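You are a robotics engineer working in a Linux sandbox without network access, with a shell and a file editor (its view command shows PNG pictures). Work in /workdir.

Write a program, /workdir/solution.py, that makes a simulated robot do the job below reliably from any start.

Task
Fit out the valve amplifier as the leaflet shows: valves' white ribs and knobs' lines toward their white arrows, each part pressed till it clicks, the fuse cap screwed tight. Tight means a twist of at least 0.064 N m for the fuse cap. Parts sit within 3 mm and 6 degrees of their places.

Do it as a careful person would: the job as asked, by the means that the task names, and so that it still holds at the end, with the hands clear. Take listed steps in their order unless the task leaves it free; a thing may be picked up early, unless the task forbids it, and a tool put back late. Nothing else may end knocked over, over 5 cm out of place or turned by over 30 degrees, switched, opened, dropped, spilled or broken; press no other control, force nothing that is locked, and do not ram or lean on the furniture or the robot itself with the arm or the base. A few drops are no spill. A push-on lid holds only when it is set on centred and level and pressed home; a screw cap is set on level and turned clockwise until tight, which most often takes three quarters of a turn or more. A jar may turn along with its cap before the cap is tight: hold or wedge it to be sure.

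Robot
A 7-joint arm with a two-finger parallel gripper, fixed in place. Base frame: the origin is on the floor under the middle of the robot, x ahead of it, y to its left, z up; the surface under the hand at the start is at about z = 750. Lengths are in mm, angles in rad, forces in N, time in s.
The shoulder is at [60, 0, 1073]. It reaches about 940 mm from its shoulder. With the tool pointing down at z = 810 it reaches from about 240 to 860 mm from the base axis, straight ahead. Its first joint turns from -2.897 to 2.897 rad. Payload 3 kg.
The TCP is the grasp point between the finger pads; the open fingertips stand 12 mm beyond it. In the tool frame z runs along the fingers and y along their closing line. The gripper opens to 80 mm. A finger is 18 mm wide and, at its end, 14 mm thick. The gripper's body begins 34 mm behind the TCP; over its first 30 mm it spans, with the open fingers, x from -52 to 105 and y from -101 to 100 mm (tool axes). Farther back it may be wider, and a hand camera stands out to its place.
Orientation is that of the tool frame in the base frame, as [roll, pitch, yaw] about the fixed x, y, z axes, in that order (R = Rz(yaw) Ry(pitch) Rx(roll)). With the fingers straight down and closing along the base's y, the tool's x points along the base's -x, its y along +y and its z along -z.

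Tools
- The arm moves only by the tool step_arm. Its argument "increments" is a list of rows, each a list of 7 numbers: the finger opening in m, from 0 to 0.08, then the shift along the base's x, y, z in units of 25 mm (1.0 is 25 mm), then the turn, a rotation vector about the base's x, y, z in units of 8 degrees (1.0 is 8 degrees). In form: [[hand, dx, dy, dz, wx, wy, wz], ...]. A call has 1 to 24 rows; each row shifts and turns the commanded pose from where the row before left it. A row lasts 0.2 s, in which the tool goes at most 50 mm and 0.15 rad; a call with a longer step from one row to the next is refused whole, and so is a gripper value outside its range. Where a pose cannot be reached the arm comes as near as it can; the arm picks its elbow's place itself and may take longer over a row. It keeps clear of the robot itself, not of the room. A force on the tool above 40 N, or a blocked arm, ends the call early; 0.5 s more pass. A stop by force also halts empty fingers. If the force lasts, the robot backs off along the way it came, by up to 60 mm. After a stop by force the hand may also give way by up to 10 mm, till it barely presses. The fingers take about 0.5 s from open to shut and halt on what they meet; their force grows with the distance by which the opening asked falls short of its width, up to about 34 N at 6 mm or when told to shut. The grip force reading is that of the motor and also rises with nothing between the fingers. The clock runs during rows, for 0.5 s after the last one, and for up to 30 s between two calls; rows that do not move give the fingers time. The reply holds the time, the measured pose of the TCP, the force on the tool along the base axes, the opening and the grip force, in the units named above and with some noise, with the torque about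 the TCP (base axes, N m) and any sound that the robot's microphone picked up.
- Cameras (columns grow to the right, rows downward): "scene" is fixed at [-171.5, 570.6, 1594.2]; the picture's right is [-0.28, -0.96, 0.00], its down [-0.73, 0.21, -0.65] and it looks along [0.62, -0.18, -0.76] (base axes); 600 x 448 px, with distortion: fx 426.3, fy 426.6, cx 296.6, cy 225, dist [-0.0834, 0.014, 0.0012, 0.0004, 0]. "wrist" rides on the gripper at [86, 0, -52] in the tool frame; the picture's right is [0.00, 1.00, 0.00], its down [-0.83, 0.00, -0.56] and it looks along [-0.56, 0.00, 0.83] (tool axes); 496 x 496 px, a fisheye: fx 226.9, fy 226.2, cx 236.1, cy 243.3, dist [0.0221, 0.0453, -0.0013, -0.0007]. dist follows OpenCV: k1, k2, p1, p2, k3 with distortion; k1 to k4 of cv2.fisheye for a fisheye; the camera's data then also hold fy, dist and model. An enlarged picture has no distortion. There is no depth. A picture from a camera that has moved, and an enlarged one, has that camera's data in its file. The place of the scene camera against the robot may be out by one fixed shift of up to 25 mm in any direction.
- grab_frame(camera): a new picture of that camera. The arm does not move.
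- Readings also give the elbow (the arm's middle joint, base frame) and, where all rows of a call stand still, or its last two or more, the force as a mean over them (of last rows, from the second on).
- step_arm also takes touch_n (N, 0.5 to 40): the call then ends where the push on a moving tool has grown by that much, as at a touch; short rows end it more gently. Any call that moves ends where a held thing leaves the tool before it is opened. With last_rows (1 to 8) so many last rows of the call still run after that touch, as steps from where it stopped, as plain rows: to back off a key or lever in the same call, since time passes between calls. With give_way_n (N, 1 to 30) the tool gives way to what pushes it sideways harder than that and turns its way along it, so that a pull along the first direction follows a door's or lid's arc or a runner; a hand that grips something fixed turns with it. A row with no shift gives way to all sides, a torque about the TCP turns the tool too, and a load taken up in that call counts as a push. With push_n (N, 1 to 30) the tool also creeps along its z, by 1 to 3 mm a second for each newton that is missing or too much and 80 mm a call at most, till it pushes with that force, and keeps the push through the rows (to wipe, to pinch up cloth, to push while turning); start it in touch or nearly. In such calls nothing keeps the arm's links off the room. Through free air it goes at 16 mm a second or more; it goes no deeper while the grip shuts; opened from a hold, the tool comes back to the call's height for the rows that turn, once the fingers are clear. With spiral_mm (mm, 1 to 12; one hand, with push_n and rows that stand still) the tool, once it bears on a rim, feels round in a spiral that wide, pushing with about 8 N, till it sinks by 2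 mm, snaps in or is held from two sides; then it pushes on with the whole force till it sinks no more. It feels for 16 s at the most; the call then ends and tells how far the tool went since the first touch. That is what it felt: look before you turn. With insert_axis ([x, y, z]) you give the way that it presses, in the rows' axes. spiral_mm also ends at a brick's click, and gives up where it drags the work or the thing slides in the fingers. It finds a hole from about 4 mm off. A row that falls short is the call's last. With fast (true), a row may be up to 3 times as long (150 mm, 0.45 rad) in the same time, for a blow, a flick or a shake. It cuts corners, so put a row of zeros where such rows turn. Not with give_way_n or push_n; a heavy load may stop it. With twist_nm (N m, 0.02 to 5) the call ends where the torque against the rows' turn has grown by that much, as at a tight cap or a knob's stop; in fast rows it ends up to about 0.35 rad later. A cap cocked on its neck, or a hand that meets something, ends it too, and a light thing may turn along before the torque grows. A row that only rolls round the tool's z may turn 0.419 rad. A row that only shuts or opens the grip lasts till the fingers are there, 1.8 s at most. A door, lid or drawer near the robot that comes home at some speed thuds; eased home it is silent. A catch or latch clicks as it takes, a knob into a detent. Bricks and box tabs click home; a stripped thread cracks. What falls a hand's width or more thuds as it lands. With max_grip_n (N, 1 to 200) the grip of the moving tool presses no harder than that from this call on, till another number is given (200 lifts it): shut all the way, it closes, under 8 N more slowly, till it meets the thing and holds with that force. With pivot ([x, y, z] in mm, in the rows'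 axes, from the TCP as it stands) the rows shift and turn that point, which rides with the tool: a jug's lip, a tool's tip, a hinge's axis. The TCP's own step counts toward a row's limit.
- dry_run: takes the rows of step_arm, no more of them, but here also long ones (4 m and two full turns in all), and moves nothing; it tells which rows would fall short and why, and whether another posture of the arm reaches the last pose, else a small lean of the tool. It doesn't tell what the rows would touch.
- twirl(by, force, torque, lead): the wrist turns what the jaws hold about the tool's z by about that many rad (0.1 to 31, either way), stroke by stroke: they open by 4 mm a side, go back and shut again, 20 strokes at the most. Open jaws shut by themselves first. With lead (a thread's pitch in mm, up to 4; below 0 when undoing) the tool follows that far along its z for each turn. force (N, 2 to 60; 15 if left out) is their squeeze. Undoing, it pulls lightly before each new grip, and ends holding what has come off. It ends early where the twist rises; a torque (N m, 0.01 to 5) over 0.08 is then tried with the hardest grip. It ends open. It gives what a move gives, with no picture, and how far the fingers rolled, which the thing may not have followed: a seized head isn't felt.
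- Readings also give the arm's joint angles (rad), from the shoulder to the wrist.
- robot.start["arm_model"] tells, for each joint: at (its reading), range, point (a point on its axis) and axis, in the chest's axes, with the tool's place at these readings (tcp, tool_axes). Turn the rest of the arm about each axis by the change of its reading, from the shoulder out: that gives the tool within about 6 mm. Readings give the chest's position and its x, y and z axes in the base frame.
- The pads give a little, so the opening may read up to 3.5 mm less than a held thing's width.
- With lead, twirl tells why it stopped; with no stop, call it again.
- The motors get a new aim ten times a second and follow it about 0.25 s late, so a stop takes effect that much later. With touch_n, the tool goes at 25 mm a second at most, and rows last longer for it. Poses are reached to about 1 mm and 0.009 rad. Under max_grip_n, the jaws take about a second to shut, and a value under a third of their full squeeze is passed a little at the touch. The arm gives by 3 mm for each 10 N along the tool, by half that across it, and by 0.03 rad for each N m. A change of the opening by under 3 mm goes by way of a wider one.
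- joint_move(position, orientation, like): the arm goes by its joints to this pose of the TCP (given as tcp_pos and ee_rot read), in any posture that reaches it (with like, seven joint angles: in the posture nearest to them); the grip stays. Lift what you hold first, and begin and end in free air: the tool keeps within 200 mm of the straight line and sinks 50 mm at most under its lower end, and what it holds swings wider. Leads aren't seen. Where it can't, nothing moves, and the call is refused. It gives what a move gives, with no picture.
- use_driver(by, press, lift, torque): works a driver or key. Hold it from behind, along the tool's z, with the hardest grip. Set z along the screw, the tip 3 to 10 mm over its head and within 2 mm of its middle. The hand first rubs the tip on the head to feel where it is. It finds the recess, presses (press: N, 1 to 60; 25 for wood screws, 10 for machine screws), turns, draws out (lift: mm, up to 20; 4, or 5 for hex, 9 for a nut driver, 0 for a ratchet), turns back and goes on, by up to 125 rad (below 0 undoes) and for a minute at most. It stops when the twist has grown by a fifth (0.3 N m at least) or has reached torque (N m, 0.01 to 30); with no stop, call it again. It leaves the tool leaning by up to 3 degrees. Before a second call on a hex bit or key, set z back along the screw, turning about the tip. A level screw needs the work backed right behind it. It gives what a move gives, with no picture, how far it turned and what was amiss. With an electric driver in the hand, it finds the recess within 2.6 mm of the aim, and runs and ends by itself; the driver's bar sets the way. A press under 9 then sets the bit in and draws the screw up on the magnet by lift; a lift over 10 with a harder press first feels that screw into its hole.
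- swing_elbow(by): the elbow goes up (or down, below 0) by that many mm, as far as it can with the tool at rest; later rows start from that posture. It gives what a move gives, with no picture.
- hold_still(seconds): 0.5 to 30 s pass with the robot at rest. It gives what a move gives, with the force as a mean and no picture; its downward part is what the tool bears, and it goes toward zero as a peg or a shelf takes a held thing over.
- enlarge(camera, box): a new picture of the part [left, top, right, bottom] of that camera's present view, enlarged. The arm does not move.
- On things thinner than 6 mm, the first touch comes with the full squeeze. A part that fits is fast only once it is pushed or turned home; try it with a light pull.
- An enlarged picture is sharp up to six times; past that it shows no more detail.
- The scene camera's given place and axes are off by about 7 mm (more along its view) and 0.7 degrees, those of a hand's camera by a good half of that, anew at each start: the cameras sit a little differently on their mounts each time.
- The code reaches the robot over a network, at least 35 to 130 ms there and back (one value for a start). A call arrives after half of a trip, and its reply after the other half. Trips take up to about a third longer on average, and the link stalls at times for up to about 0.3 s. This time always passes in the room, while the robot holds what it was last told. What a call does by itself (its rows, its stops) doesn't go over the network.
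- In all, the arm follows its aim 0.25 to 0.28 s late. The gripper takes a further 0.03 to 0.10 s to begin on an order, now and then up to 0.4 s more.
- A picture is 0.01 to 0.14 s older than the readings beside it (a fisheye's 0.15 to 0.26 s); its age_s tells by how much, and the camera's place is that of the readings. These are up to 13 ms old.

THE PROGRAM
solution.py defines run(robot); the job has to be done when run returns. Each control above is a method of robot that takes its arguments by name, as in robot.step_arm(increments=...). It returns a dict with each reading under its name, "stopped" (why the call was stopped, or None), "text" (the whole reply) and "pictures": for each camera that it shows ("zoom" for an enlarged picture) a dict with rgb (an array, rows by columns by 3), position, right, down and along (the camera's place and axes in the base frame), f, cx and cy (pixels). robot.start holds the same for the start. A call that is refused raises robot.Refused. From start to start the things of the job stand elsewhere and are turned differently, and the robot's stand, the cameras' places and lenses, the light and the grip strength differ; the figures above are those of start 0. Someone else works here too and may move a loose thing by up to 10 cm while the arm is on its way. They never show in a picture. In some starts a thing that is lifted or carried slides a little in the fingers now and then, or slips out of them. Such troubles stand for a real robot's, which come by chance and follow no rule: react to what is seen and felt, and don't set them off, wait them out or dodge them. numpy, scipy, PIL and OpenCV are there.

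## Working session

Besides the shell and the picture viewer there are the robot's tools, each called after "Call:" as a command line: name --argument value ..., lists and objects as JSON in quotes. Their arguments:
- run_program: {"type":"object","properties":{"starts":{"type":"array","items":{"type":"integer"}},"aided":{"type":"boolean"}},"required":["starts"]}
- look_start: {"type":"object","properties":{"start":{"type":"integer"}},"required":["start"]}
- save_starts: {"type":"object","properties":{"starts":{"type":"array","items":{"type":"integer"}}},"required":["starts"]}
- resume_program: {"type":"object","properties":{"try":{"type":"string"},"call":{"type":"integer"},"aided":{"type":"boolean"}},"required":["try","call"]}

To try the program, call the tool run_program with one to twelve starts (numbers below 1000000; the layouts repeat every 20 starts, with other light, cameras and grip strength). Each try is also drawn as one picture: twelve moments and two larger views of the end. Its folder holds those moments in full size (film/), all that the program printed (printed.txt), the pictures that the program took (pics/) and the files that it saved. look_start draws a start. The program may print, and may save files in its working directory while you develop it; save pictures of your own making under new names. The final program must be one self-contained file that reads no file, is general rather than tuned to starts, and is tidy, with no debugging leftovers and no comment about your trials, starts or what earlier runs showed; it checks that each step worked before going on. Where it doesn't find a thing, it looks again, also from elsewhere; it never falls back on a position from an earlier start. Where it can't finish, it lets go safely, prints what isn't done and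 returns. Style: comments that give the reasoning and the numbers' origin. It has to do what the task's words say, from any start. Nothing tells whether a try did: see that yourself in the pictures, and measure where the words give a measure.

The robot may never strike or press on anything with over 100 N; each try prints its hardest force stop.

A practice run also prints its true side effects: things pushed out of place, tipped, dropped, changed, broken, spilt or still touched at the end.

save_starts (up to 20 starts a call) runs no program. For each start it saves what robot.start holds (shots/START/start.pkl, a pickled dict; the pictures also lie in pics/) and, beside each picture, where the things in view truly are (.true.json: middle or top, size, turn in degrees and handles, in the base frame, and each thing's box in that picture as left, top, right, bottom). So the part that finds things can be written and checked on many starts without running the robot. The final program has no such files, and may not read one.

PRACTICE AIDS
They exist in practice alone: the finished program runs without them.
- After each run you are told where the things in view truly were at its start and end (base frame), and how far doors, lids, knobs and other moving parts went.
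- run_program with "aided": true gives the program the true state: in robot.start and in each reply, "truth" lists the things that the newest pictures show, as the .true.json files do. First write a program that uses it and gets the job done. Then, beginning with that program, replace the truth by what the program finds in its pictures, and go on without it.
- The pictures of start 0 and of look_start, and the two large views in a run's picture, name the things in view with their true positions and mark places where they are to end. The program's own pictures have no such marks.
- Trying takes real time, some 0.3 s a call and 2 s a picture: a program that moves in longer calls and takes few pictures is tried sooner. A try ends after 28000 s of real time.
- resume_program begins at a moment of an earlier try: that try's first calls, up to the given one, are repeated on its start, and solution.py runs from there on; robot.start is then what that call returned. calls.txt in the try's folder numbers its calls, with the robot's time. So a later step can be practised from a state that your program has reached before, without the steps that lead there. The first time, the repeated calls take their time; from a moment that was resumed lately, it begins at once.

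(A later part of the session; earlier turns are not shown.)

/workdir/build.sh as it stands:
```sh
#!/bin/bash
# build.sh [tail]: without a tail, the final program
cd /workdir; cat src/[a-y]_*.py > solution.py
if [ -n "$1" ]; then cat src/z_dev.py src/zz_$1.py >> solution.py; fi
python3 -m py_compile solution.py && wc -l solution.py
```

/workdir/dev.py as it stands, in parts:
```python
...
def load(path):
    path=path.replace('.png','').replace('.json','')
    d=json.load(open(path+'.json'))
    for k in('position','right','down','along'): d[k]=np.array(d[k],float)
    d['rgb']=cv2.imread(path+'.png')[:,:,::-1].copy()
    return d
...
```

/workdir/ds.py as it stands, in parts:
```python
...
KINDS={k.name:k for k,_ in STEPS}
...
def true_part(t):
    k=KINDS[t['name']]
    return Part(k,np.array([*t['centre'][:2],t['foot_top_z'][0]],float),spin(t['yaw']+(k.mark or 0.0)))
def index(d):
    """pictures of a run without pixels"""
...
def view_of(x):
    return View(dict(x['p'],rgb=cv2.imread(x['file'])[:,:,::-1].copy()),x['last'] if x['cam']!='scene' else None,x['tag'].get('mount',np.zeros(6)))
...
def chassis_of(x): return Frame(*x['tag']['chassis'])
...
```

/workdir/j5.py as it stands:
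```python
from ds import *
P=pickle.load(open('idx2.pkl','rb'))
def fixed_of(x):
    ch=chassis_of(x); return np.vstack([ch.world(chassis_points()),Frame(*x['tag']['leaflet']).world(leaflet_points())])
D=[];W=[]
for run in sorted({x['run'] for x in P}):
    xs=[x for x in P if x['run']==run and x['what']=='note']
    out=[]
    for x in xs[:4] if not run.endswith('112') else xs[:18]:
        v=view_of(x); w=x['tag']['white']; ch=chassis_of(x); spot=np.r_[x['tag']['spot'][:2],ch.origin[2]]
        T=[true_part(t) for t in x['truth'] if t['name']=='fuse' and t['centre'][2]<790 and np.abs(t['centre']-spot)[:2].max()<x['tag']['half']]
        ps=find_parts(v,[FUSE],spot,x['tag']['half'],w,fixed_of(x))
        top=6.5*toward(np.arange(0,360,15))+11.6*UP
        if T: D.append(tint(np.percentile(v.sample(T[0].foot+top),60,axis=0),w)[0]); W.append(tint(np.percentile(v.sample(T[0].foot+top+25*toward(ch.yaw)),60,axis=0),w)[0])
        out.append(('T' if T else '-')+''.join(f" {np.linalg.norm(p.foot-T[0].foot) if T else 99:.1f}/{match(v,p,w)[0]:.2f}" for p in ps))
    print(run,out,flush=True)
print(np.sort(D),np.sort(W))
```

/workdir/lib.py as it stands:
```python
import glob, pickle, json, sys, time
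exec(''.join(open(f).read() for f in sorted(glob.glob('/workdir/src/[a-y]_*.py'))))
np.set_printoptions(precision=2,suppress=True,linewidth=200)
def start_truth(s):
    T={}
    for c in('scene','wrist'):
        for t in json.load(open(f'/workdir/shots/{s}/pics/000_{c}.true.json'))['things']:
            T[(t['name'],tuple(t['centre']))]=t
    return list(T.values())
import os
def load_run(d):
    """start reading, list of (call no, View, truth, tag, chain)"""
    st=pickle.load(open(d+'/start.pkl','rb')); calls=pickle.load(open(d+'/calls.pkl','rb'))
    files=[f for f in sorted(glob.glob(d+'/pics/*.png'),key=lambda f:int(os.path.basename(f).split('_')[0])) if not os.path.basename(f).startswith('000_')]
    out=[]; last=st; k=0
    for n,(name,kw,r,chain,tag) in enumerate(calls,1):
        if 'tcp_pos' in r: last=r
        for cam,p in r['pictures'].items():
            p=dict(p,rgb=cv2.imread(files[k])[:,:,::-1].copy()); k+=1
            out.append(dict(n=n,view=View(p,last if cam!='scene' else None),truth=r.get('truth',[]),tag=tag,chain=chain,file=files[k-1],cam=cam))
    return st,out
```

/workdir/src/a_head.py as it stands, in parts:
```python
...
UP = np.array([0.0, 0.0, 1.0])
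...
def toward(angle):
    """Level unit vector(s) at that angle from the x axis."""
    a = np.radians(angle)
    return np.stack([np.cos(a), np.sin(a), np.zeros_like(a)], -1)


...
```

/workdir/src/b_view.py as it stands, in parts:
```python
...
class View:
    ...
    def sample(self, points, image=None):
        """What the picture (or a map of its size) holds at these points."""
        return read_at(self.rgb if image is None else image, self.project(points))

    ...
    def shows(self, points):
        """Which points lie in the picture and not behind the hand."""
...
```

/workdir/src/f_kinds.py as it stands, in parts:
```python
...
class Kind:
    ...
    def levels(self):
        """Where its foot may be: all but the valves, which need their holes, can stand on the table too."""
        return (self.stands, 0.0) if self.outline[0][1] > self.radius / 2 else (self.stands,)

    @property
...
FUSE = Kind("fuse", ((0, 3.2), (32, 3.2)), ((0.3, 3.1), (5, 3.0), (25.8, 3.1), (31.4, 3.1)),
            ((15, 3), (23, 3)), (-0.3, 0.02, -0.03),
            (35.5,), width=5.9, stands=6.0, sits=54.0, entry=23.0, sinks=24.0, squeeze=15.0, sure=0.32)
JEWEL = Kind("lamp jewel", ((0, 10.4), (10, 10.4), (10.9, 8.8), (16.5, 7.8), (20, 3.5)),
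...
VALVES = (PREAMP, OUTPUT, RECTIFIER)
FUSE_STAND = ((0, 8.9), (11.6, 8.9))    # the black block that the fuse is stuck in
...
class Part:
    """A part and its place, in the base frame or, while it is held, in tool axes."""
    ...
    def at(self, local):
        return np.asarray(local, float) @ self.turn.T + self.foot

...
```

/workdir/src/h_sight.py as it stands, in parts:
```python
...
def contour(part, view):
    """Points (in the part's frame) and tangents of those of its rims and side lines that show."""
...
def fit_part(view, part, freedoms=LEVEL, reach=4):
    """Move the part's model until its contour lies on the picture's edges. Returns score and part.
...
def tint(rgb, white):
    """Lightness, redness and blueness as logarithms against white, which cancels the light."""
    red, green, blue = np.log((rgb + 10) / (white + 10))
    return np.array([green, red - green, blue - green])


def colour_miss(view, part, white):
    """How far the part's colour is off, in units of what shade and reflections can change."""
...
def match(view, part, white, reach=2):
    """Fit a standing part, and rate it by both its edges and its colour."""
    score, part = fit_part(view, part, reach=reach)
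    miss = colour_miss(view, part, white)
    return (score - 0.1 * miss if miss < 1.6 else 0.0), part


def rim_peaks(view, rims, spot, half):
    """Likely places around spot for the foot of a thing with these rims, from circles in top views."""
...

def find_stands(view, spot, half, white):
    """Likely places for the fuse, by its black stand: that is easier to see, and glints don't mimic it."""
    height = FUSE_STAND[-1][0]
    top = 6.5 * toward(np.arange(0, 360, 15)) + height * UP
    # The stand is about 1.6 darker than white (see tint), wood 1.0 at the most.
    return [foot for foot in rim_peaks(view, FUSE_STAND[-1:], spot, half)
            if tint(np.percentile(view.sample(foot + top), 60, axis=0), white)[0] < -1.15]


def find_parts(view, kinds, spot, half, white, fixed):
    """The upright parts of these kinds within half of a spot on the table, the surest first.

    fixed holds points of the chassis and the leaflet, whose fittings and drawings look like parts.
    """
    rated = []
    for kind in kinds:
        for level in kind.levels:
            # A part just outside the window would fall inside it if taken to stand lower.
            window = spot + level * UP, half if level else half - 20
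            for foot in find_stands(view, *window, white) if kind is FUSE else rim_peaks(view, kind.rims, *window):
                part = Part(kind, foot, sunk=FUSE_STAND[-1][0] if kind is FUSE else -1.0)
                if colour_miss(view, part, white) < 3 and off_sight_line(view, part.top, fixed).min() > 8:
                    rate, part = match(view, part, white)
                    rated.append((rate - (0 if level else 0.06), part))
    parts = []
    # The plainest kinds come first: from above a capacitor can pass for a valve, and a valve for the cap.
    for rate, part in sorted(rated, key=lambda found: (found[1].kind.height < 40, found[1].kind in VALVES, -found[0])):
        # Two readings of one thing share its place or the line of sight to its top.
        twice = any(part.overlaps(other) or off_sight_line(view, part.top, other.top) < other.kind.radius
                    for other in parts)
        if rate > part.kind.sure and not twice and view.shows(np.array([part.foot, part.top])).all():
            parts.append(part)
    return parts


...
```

```bash
cd /workdir && cat > j6.py <<'E'
from ds import *
P=pickle.load(open('idx2.pkl','rb'))
top=6.5*toward(np.arange(0,360,15))+11.6*UP
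for run in sorted({x['run'] for x in P}):
    xs=[x for x in P if x['run']==run and x['what']=='note']
    fa=[]
    for x in xs[:4] if not run.endswith('112') else xs[:18]:
        v=view_of(x); w=x['tag']['white']; ch=chassis_of(x); spot=np.r_[x['tag']['spot'][:2],ch.origin[2]]
        T=[true_part(t) for t in x['truth'] if t['name']=='fuse' and t['centre'][2]<790 and np.abs(t['centre']-spot)[:2].max()<x['tag']['half']]
        for k,f in enumerate(rim_peaks(v,FUSE_STAND[-1:],spot+6*UP,x['tag']['half'])):
            p=Part(FUSE,f,sunk=11.6); t=tint(np.percentile(v.sample(f+top),60,axis=0),w)
            if T and np.linalg.norm(f-T[0].foot)<5:
                out=[]
                for reach in (2,3):
                    sc,q=fit_part(v,p,reach=reach); out.append(f'sc {sc:.2f} cm {colour_miss(v,q,w):.2f} e {np.linalg.norm((q.foot-T[0].foot)[:2]):.1f} n {len(contour(q,v)[0])}')
                print(run[-3:],x['n'],k,(f-T[0].foot)[:2],t,f'cm0 {colour_miss(v,p,w):.2f}',out)
            elif colour_miss(v,p,w)<3:
                r,q=match(v,p,w)
                if r>0.25: fa.append((round(r,2),round(t[0]+t[1],2)))
    print('     false',np.array(fa).tolist())
E
time python3 j6.py
```

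```text
t80 14 2 [-0.28  0.63] [-1.25 -0.03  0.07] cm0 0.21 ['sc 0.54 cm 0.07 e 0.2 n 99', 'sc 0.58 cm 1.91 e 3.7 n 99']
t80 20 0 [ 0.47 -0.2 ] [-1.41 -0.02  0.06] cm0 0.14 ['sc 0.36 cm 0.12 e 0.3 n 99', 'sc 0.53 cm 2.20 e 6.8 n 99']
     false [[0.6, -0.6299999952316284], [0.58, -0.5699999928474426], [0.58, -0.5799999833106995], [0.37, -0.6000000238418579], [0.36, -0.6399999856948853]]
t87 14 6 [0.16 0.46] [-1.38 -0.    0.07] cm0 0.24 ['sc 0.51 cm 0.18 e 0.7 n 99', 'sc 0.51 cm 0.44 e 2.4 n 99']
t87 20 0 [-0.49  1.04] [-1.39  0.    0.06] cm0 0.30 ['sc 0.40 cm 0.28 e 1.0 n 99', 'sc 0.42 cm 0.55 e 3.3 n 99']
     false [[0.63, -0.6399999856948853], [0.59, -0.5799999833106995], [0.6, -0.5400000214576721], [0.26, -0.07000000029802322]]
t95 14 5 [-0.18 -1.12] [-1.4   0.01  0.04] cm0 0.18 ['sc 0.48 cm 0.95 e 3.8 n 99', 'sc 0.48 cm 0.94 e 3.8 n 99']
t95 20 1 [-0.37 -0.87] [-1.55 -0.    0.06] cm0 0.16 ['sc 0.36 cm 0.17 e 1.4 n 99', 'sc 0.54 cm 2.54 e 7.9 n 99']
     false [[0.61, -0.6899999976158142], [0.34, -0.6499999761581421], [0.61, -0.6200000047683716]]
101 14 10 [-0.27 -0.42] [-0.99 -0.04  0.1 ] cm0 0.25 ['sc 0.56 cm 0.23 e 1.1 n 99', 'sc 0.56 cm 0.24 e 1.1 n 99']
101 20 0 [-0.09 -0.65] [-1.34 -0.03  0.08] cm0 0.24 ['sc 0.68 cm 0.22 e 0.8 n 99', 'sc 0.68 cm 0.22 e 0.8 n 99']
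     false [[0.47, -0.5799999833106995], [0.57, -0.6800000071525574], [0.57, -0.6000000238418579], [0.56, -0.5699999928474426]]
102 14 4 [-0.08  1.11] [-1.26 -0.04  0.1 ] cm0 0.21 ['sc 0.61 cm 0.16 e 0.6 n 99', 'sc 0.60 cm 0.14 e 0.7 n 99']
102 20 0 [-0.19  0.23] [-1.41 -0.01  0.08] cm0 0.36 ['sc 0.71 cm 0.34 e 0.4 n 99', 'sc 0.71 cm 0.33 e 0.4 n 99']
     false [[0.65, -0.5600000023841858], [0.36, -0.6700000166893005], [0.41, -0.6200000047683716], [0.27, -0.07000000029802322]]
103 14 3 [0.04 0.41] [-1.33 -0.01  0.08] cm0 0.23 ['sc 0.54 cm 0.70 e 1.8 n 99', 'sc 0.54 cm 0.70 e 1.8 n 99']
103 20 1 [0.18 0.41] [-1.45 -0.01  0.09] cm0 0.33 ['sc 0.60 cm 0.40 e 0.5 n 99', 'sc 0.60 cm 0.41 e 0.5 n 99']
     false [[0.64, -0.8199999928474426], [0.47, -0.6299999952316284], [0.66, -0.7900000214576721], [0.6, -0.8500000238418579]]
104 14 2 [1.29 0.04] [-1.37 -0.02  0.07] cm0 0.09 ['sc 0.66 cm 0.17 e 0.9 n 99', 'sc 0.66 cm 0.16 e 1.0 n 99']
104 20 0 [1.32 0.62] [-1.36 -0.03  0.08] cm0 0.12 ['sc 0.69 cm 0.12 e 0.9 n 99', 'sc 0.69 cm 0.12 e 0.9 n 99']
     false [[0.32, -0.800000011920929], [0.65, -0.6399999856948853], [0.65, -0.5600000023841858], [0.68, -0.6000000238418579], [0.68, -0.6200000047683716], [0.26, -0.09000000357627869]]
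105 14 3 [0.27 0.55] [-1.37 -0.01  0.07] cm0 0.28 ['sc 0.58 cm 0.57 e 2.0 n 99', 'sc 0.58 cm 0.55 e 2.0 n 99']
105 20 0 [ 0.31 -0.45] [-1.3  -0.02  0.08] cm0 0.14 ['sc 0.72 cm 0.33 e 0.1 n 99', 'sc 0.72 cm 0.40 e 0.1 n 99']
     false [[0.47, -0.6399999856948853], [0.62, -0.7200000286102295], [0.6, -0.6399999856948853], [0.29, -0.5400000214576721], [0.26, -0.05999999865889549], [0.26, 0.029999999329447746]]
106 14 3 [-0.36 -0.27] [-1.38 -0.02  0.07] cm0 0.07 ['sc 0.58 cm 0.74 e 2.7 n 99', 'sc 0.58 cm 0.74 e 2.7 n 99']
106 20 0 [-0.31  0.83] [-1.31 -0.01  0.08] cm0 0.12 ['sc 0.68 cm 0.10 e 0.7 n 99', 'sc 0.68 cm 0.09 e 0.8 n 99']
     false [[0.57, -0.699999988079071], [0.58, -0.41999998688697815], [0.64, -0.6800000071525574], [0.61, -0.6600000262260437]]
108 14 3 [ 1.04 -0.14] [-1.38 -0.01  0.06] cm0 0.15 ['sc 0.58 cm 0.68 e 1.4 n 99', 'sc 0.58 cm 0.75 e 1.6 n 99']
108 20 0 [ 0.43 -0.49] [-1.35 -0.01  0.09] cm0 0.24 ['sc 0.68 cm 0.17 e 0.7 n 99', 'sc 0.68 cm 0.18 e 0.8 n 99']
     false [[0.33, -0.5699999928474426], [0.59, -0.6299999952316284], [0.33, -0.4699999988079071], [0.64, -0.5199999809265137], [0.42, -0.6100000143051147], [0.59, -0.5899999737739563]]
109 14 5 [-1.15 -0.54] [-1.39  0.    0.08] cm0 0.17 ['sc 0.49 cm 0.66 e 3.4 n 99', 'sc 0.49 cm 0.65 e 3.4 n 99']
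109 20 0 [-0.15 -0.29] [-1.4  -0.02  0.06] cm0 0.27 ['sc 0.61 cm 0.88 e 1.8 n 99', 'sc 0.61 cm 0.88 e 1.7 n 99']
     false [[0.65, -0.6899999976158142], [0.6, -0.6100000143051147], [0.64, -0.6100000143051147], [0.35, -0.6899999976158142]]
110 14 0 [-2.18  0.29] [-1.22 -0.04  0.08] cm0 0.43 ['sc 0.59 cm 0.18 e 1.4 n 99', 'sc 0.59 cm 0.18 e 1.4 n 99']
110 20 0 [-0.98  0.24] [-1.36 -0.01  0.08] cm0 0.21 ['sc 0.66 cm 0.16 e 1.4 n 99', 'sc 0.66 cm 0.17 e 1.4 n 99']
     false [[0.62, -0.6499999761581421], [0.64, -0.7300000190734863], [0.59, -0.7200000286102295], [0.38, -0.8100000023841858], [0.38, -0.6000000238418579]]
111 20 0 [-0.78  0.91] [-1.33 -0.01  0.06] cm0 0.17 ['sc 0.72 cm 0.21 e 1.6 n 99', 'sc 0.72 cm 0.22 e 1.6 n 99']
     false [[0.56, -1.190000057220459], [0.61, -0.5699999928474426], [0.37, -0.6399999856948853], [0.61, -0.6899999976158142], [0.67, -0.7200000286102295], [0.66, -0.6499999761581421]]
112 14 5 [ 0.24 -0.87] [-1.35  0.01  0.02] cm0 0.07 ['sc 0.37 cm 0.14 e 0.7 n 99', 'sc 0.57 cm 2.08 e 7.0 n 99']
112 41 5 [-0.56 -0.07] [-1.47  0.01  0.04] cm0 0.14 ['sc 0.41 cm 0.64 e 3.7 n 99', 'sc 0.41 cm 0.64 e 3.7 n 99']
112 47 0 [-0.06 -0.06] [-1.36 -0.01  0.06] cm0 0.23 ['sc 0.64 cm 0.82 e 1.4 n 99', 'sc 0.64 cm 0.80 e 1.4 n 99']
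     false [[0.62, -0.6700000166893005], [0.37, -0.7599999904632568], [0.65, -0.5899999737739563], [0.4, -0.6499999761581421], [0.38, -0.6399999856948853], [0.61, -0.6700000166893005], [0.45, -0.41999998688697815], [0.46, -0.4699999988079071], [0.26, -0.6499999761581421], [0.38, -0.8299999833106995], [0.42, -0.5199999809265137], [0.59, -0.5299999713897705], [0.59, -0.6899999976158142], [0.48, -0.550000011920929], [0.45, -0.38999998569488525], [0.46, -0.5], [0.47, -0.8100000023841858], [0.46, -0.38999998569488525], [0.62, -0.6399999856948853], [0.37, -0.6000000238418579], [0.65, -0.699999988079071], [0.61, -0.7300000190734863], [0.26, -0.18000000715255737]]
113 14 6 [1.6  1.68] [-1.3  -0.03  0.09] cm0 0.13 ['sc 0.56 cm 0.15 e 1.6 n 99', 'sc 0.56 cm 0.15 e 1.6 n 99']
113 20 0 [0.63 0.8 ] [-1.4  -0.    0.08] cm0 0.16 ['sc 0.67 cm 0.20 e 0.7 n 99', 'sc 0.67 cm 0.19 e 0.7 n 99']
     false [[0.46, -0.8600000143051147], [0.63, -0.5899999737739563], [0.68, -0.6299999952316284], [0.68, -0.6200000047683716]]
real	0m16.085s
user	0m15.852s
sys	0m0.475s
```

```bash
cd /workdir && cat > sub.py <<'E'
def sub(p,old,new):
    p='/workdir/src/'+p; s=open(p).read(); assert s.count(old)==1,(p,old,s.count(old)); open(p,'w').write(s.replace(old,new))
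def span(p,a,b):
    s=open('/workdir/src/'+p).read(); i=s.index(a); return s[i:s.index(b,i)]
E
python3 - <<'E'
from sub import *
sub('f_kinds.py','''        """Where its foot may be: all but the valves, which need their holes, can stand on the table too."""
        return (self.stands, 0.0) if self.outline[0][1] > self.radius / 2 else (self.stands,)
''','''        """Where its foot may be: a thin foot needs its hole, a wide one can stand on the table too."""
        return (self.stands, 0.0) if self.outline[0][1] > 5 else (self.stands,)
''')
sub('f_kinds.py',', squeeze=15.0, sure=0.32)',', squeeze=15.0)')
sub('h_sight.py',span('h_sight.py','def find_stands','def find_parts'),'''def find_stands(view, spot, half, white):
    """Likely places for the fuse, by its black stand: that is easier to see, and glints don't mimic it."""
    top = 6.5 * toward(np.arange(0, 360, 15)) + FUSE_STAND[-1][0] * UP
    # In red the stand measures -1.0 to -1.6 against white (see tint), other round things -0.85 or more.
    return [foot for foot in rim_peaks(view, FUSE_STAND[-1:], spot, half)
            if tint(np.percentile(view.sample(foot + top), 60, axis=0), white)[:2].sum() < -0.95]


''')
sub('h_sight.py','''                    rate, part = match(view, part, white)
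''','''                    rate, part = match(view, part, white, reach=0 if kind is FUSE else 2)
''')
E
time python3 j5.py
```

```text
023_start80 ['T 1.2/0.54', '-', '-', 'T 1.2/0.35']
023_start87 ['T 0.7/0.49', '-', '-', 'T 1.0/0.37']
023_start95 ['T 1.5/0.39', '-', '-', 'T 1.4/0.34']
024_start101 ['T 1.4/0.54', '-', '-', 'T 1.2/0.66']
024_start102 ['T 0.7/0.59', '-', '-', 'T 0.5/0.68']
024_start103 ['T 0.6/0.47', '-', '-', 'T 0.5/0.55']
024_start104 ['T 1.0/0.65', '-', '-', 'T 0.9/0.68']
024_start105 ['T 0.4/0.52', '-', '-', 'T 0.4/0.69']
024_start106 ['T 0.9/0.57', '-', '-', 'T 0.9/0.67']
024_start108 ['T 0.8/0.55', '-', '-', 'T 0.8/0.67']
024_start109 ['T 1.6/0.42', '-', '-', 'T 1.8/0.52']
024_start110 ['T 1.5/0.57', '-', '-', 'T 1.5/0.65']
024_start111 ['T', '-', '-', 'T 3.5/0.70']
024_start112 ['T 0.8/0.36', '-', '-', '-', '-', '-', '-', '-', '-', '-', '-', '-', 'T 0.6/0.36', '-', '-', 'T 0.5/0.56', '-', '-']
024_start113 ['T 1.6/0.55', '-', '-', 'T 0.7/0.65']
[-1.56 -1.47 -1.43 -1.41 -1.41 -1.41 -1.4  -1.4  -1.4  -1.39 -1.38 -1.38 -1.37 -1.37 -1.37 -1.37 -1.36 -1.36 -1.35 -1.34 -1.34 -1.34 -1.33 -1.3  -1.29 -1.27 -1.27 -1.25 -1.24 -1.16 -0.99] [-1.01 -0.94 -0.87 -0.86 -0.85 -0.85 -0.85 -0.85 -0.84 -0.84 -0.81 -0.8  -0.79 -0.79 -0.77 -0.77 -0.75 -0.73 -0.72 -0.71 -0.64 -0.62 -0.62 -0.6  -0.59 -0.58 -0.57 -0.56 -0.53 -0.49 -0.48]
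real	0m8.972s
user	0m8.693s
sys	0m0.508s
```

```bash
cd /workdir && sed -i 's/rim_peaks(view, FUSE_STAND\[-1:\], spot, half)/rim_peaks(view, FUSE_STAND, spot, half)/' src/h_sight.py && python3 j5.py | head -15; python3 j4.py
```

```text
023_start80 ['T 1.1/0.54', '-', '-', 'T 1.2/0.35']
023_start87 ['T 0.7/0.49', '-', '-', 'T 1.0/0.37']
023_start95 ['T 1.5/0.39', '-', '-', 'T 1.4/0.34']
024_start101 ['T 1.4/0.54', '-', '-', 'T 1.2/0.66']
024_start102 ['T 0.7/0.59', '-', '-', 'T 0.5/0.68']
024_start103 ['T 1.9/0.00', '-', '-', 'T 0.5/0.56']
024_start104 ['T 1.0/0.64', '-', '-', 'T 0.9/0.68']
024_start105 ['T 0.4/0.52', '-', '-', 'T 0.4/0.69']
024_start106 ['T 0.9/0.57', '-', '-', 'T 0.9/0.67']
024_start108 ['T 0.8/0.56', '-', '-', 'T 0.8/0.67']
024_start109 ['T 1.6/0.42', '-', '-', 'T 1.8/0.52']
024_start110 ['T 1.5/0.58', '-', '-', 'T 1.5/0.65']
024_start111 ['T 3.3/0.55', '-', '-', 'T 3.5/0.69']
024_start112 ['T 0.8/0.36', '-', '-', '-', '-', '-', '-', '-', '-', '-', '-', '-', 'T 0.7/0.36', '-', '-', 'T 0.5/0.56', '-', '-']
024_start113 ['T 1.6/0.55', '-', '-', 'T 0.7/0.65']
[('out', 0.47, np.float64(0.75), False), ('out', 0.45, np.float64(0.77), False), ('out', 0.4, np.float64(1.23), True), ('out', 0.54, np.float64(0.85), False), ('out', 0.51, np.float64(0.64), False), ('out', 0.58, np.float64(0.38), False), ('out', 0.46, np.float64(0.57), False), ('out', 0.39, np.float64(1.0), False), ('out', 0.51, np.float64(0.99), False), ('out', 0.48, np.float64(0.81), False)]
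out 35 [0.27 0.27 0.28 0.28 0.29 0.29 0.3  0.3 ] [0.32 0.33 0.35 0.35 0.35 0.35 0.35 0.36] [0.94 1.04 1.08 1.12] 0.45714285714285713
pre 50 [0.28 0.29 0.32 0.33 0.33 0.33 0.33 0.33] [0.38 0.38 0.39 0.4  0.4  0.41 0.41 0.43] [1.23 1.23 1.36 1.53] 0.78
rec 19 [0.26 0.27 0.27 0.28 0.29 0.3  0.31 0.31] [0.33 0.34 0.35 0.35 0.36 0.36 0.36 0.36] [0.69 0.84 0.92 0.95] 1.0Exception ignored on flushing sys.stdout:
BrokenPipeError: [Errno 32] Broken pipe
```

```bash
cd /workdir && cat > j7.py <<'E'
from ds import *
P=pickle.load(open('idx2.pkl','rb'))
R={}
for x in P:
    if x['what']!='note' or x['run'].endswith('111') or x['cam']!='zoom': continue
    v=None
    for t in x['truth']:
        if t['name'] in KINDS and KINDS[t['name']].height>40 and np.abs(t['centre']-x['tag']['spot'])[:2].max()<100 and t['foot_top_z'][0]<775 and (x['tag']['half']>120 or x['n']%3==0):
            v=v or view_of(x); p=true_part(t)
            pts=p.at(np.vstack([r*toward(np.arange(0,360,30))+(p.kind.height-2)*UP for r in(4,8)]))
            if v.shows(pts).all(): R.setdefault(p.kind.name,[]).append(tint(np.median(v.sample(pts),0),x['tag']['white'])[0])
for k in R: print(k,len(R[k]),np.percentile(R[k],[0,2,10,50,90,98,100]))
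E
time python3 j7.py
```

```text
rectifier valve 36 [-1.29 -1.29 -1.22 -1.16 -1.08 -1.03 -1.02]
output valve 80 [-1.34 -1.32 -1.26 -1.16 -1.05 -0.96 -0.91]
preamp valve 89 [-1.26 -1.25 -1.21 -1.08 -0.83 -0.79 -0.77]
valve shield 90 [-1.38 -1.3  -1.22 -0.9  -0.74 -0.66 -0.63]
capacitor 37 [-0.74 -0.7  -0.62 -0.19  0.28  0.37  0.37]
real	0m1.331s
user	0m1.441s
sys	0m0.051s
```

```bash
cd /workdir && python3 - <<'E'
from sub import *
sub('h_sight.py',span('h_sight.py','def find_stands','def find_parts'),'''def ring_tint(view, middle, white):
    """The tint of a level ring of radius 6.5, which fits on the fuse's stand and on a valve's top."""
    return tint(np.percentile(view.sample(middle + 6.5 * toward(np.arange(0, 360, 15))), 60, axis=0), white)


def likely_feet(view, kind, spot, half, white):
    """Places within half of spot where a part of this kind may stand."""
    if kind is FUSE:
        # Its black stand is easier to see, and glints don't mimic it. In red that measures -1.0
        # to -1.6 against white, other round things -0.85 or more.
        return [foot for foot in rim_peaks(view, FUSE_STAND, spot, half)
                if ring_tint(view, foot + FUSE_STAND[-1][0] * UP, white)[:2].sum() < -0.95]
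    # From above only its dark top (-0.7 or less) tells a valve from a capacitor.
    return [foot for foot in rim_peaks(view, kind.rims, spot, half)
            if kind not in VALVES or ring_tint(view, foot + (kind.height - 2) * UP, white)[0] < -0.55]


''')
sub('h_sight.py',span('h_sight.py','            window = spot','                part = Part(kind, foot'),'''            for foot in likely_feet(view, kind, spot + level * UP, half if level else half - 20, white):
''')
sub('h_sight.py',span('h_sight.py','    # The plainest kinds come first','        # Two readings'),'''    # Tall parts come first: a valve's dark top passes for the cap.
    for rate, part in sorted(rated, key=lambda found: (found[1].kind.height < 40, -found[0])):
''')
E
python3 j4.py; ./build.sh watch
```

```text
[('out', 0.4, np.float64(1.23), True), ('out', 0.54, np.float64(0.85), False), ('out', 0.39, np.float64(1.0), False)]
out 35 [0.27 0.27 0.28 0.28 0.29 0.29 0.3  0.3 ] [0.32 0.33 0.35 0.35 0.35 0.35 0.35 0.36] [0.94 1.04 1.08 1.12] 0.45714285714285713
pre 50 [0.28 0.29 0.32 0.33 0.33 0.33 0.33 0.33] [0.38 0.38 0.39 0.4  0.4  0.41 0.41 0.43] [1.23 1.23 1.36 1.53] 0.78
rec 19 [0.26 0.27 0.27 0.28 0.29 0.3  0.31 0.31] [0.33 0.34 0.35 0.35 0.36 0.36 0.36 0.36] [0.69 0.84 0.92 0.95] 1.0
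1607 solution.py
```

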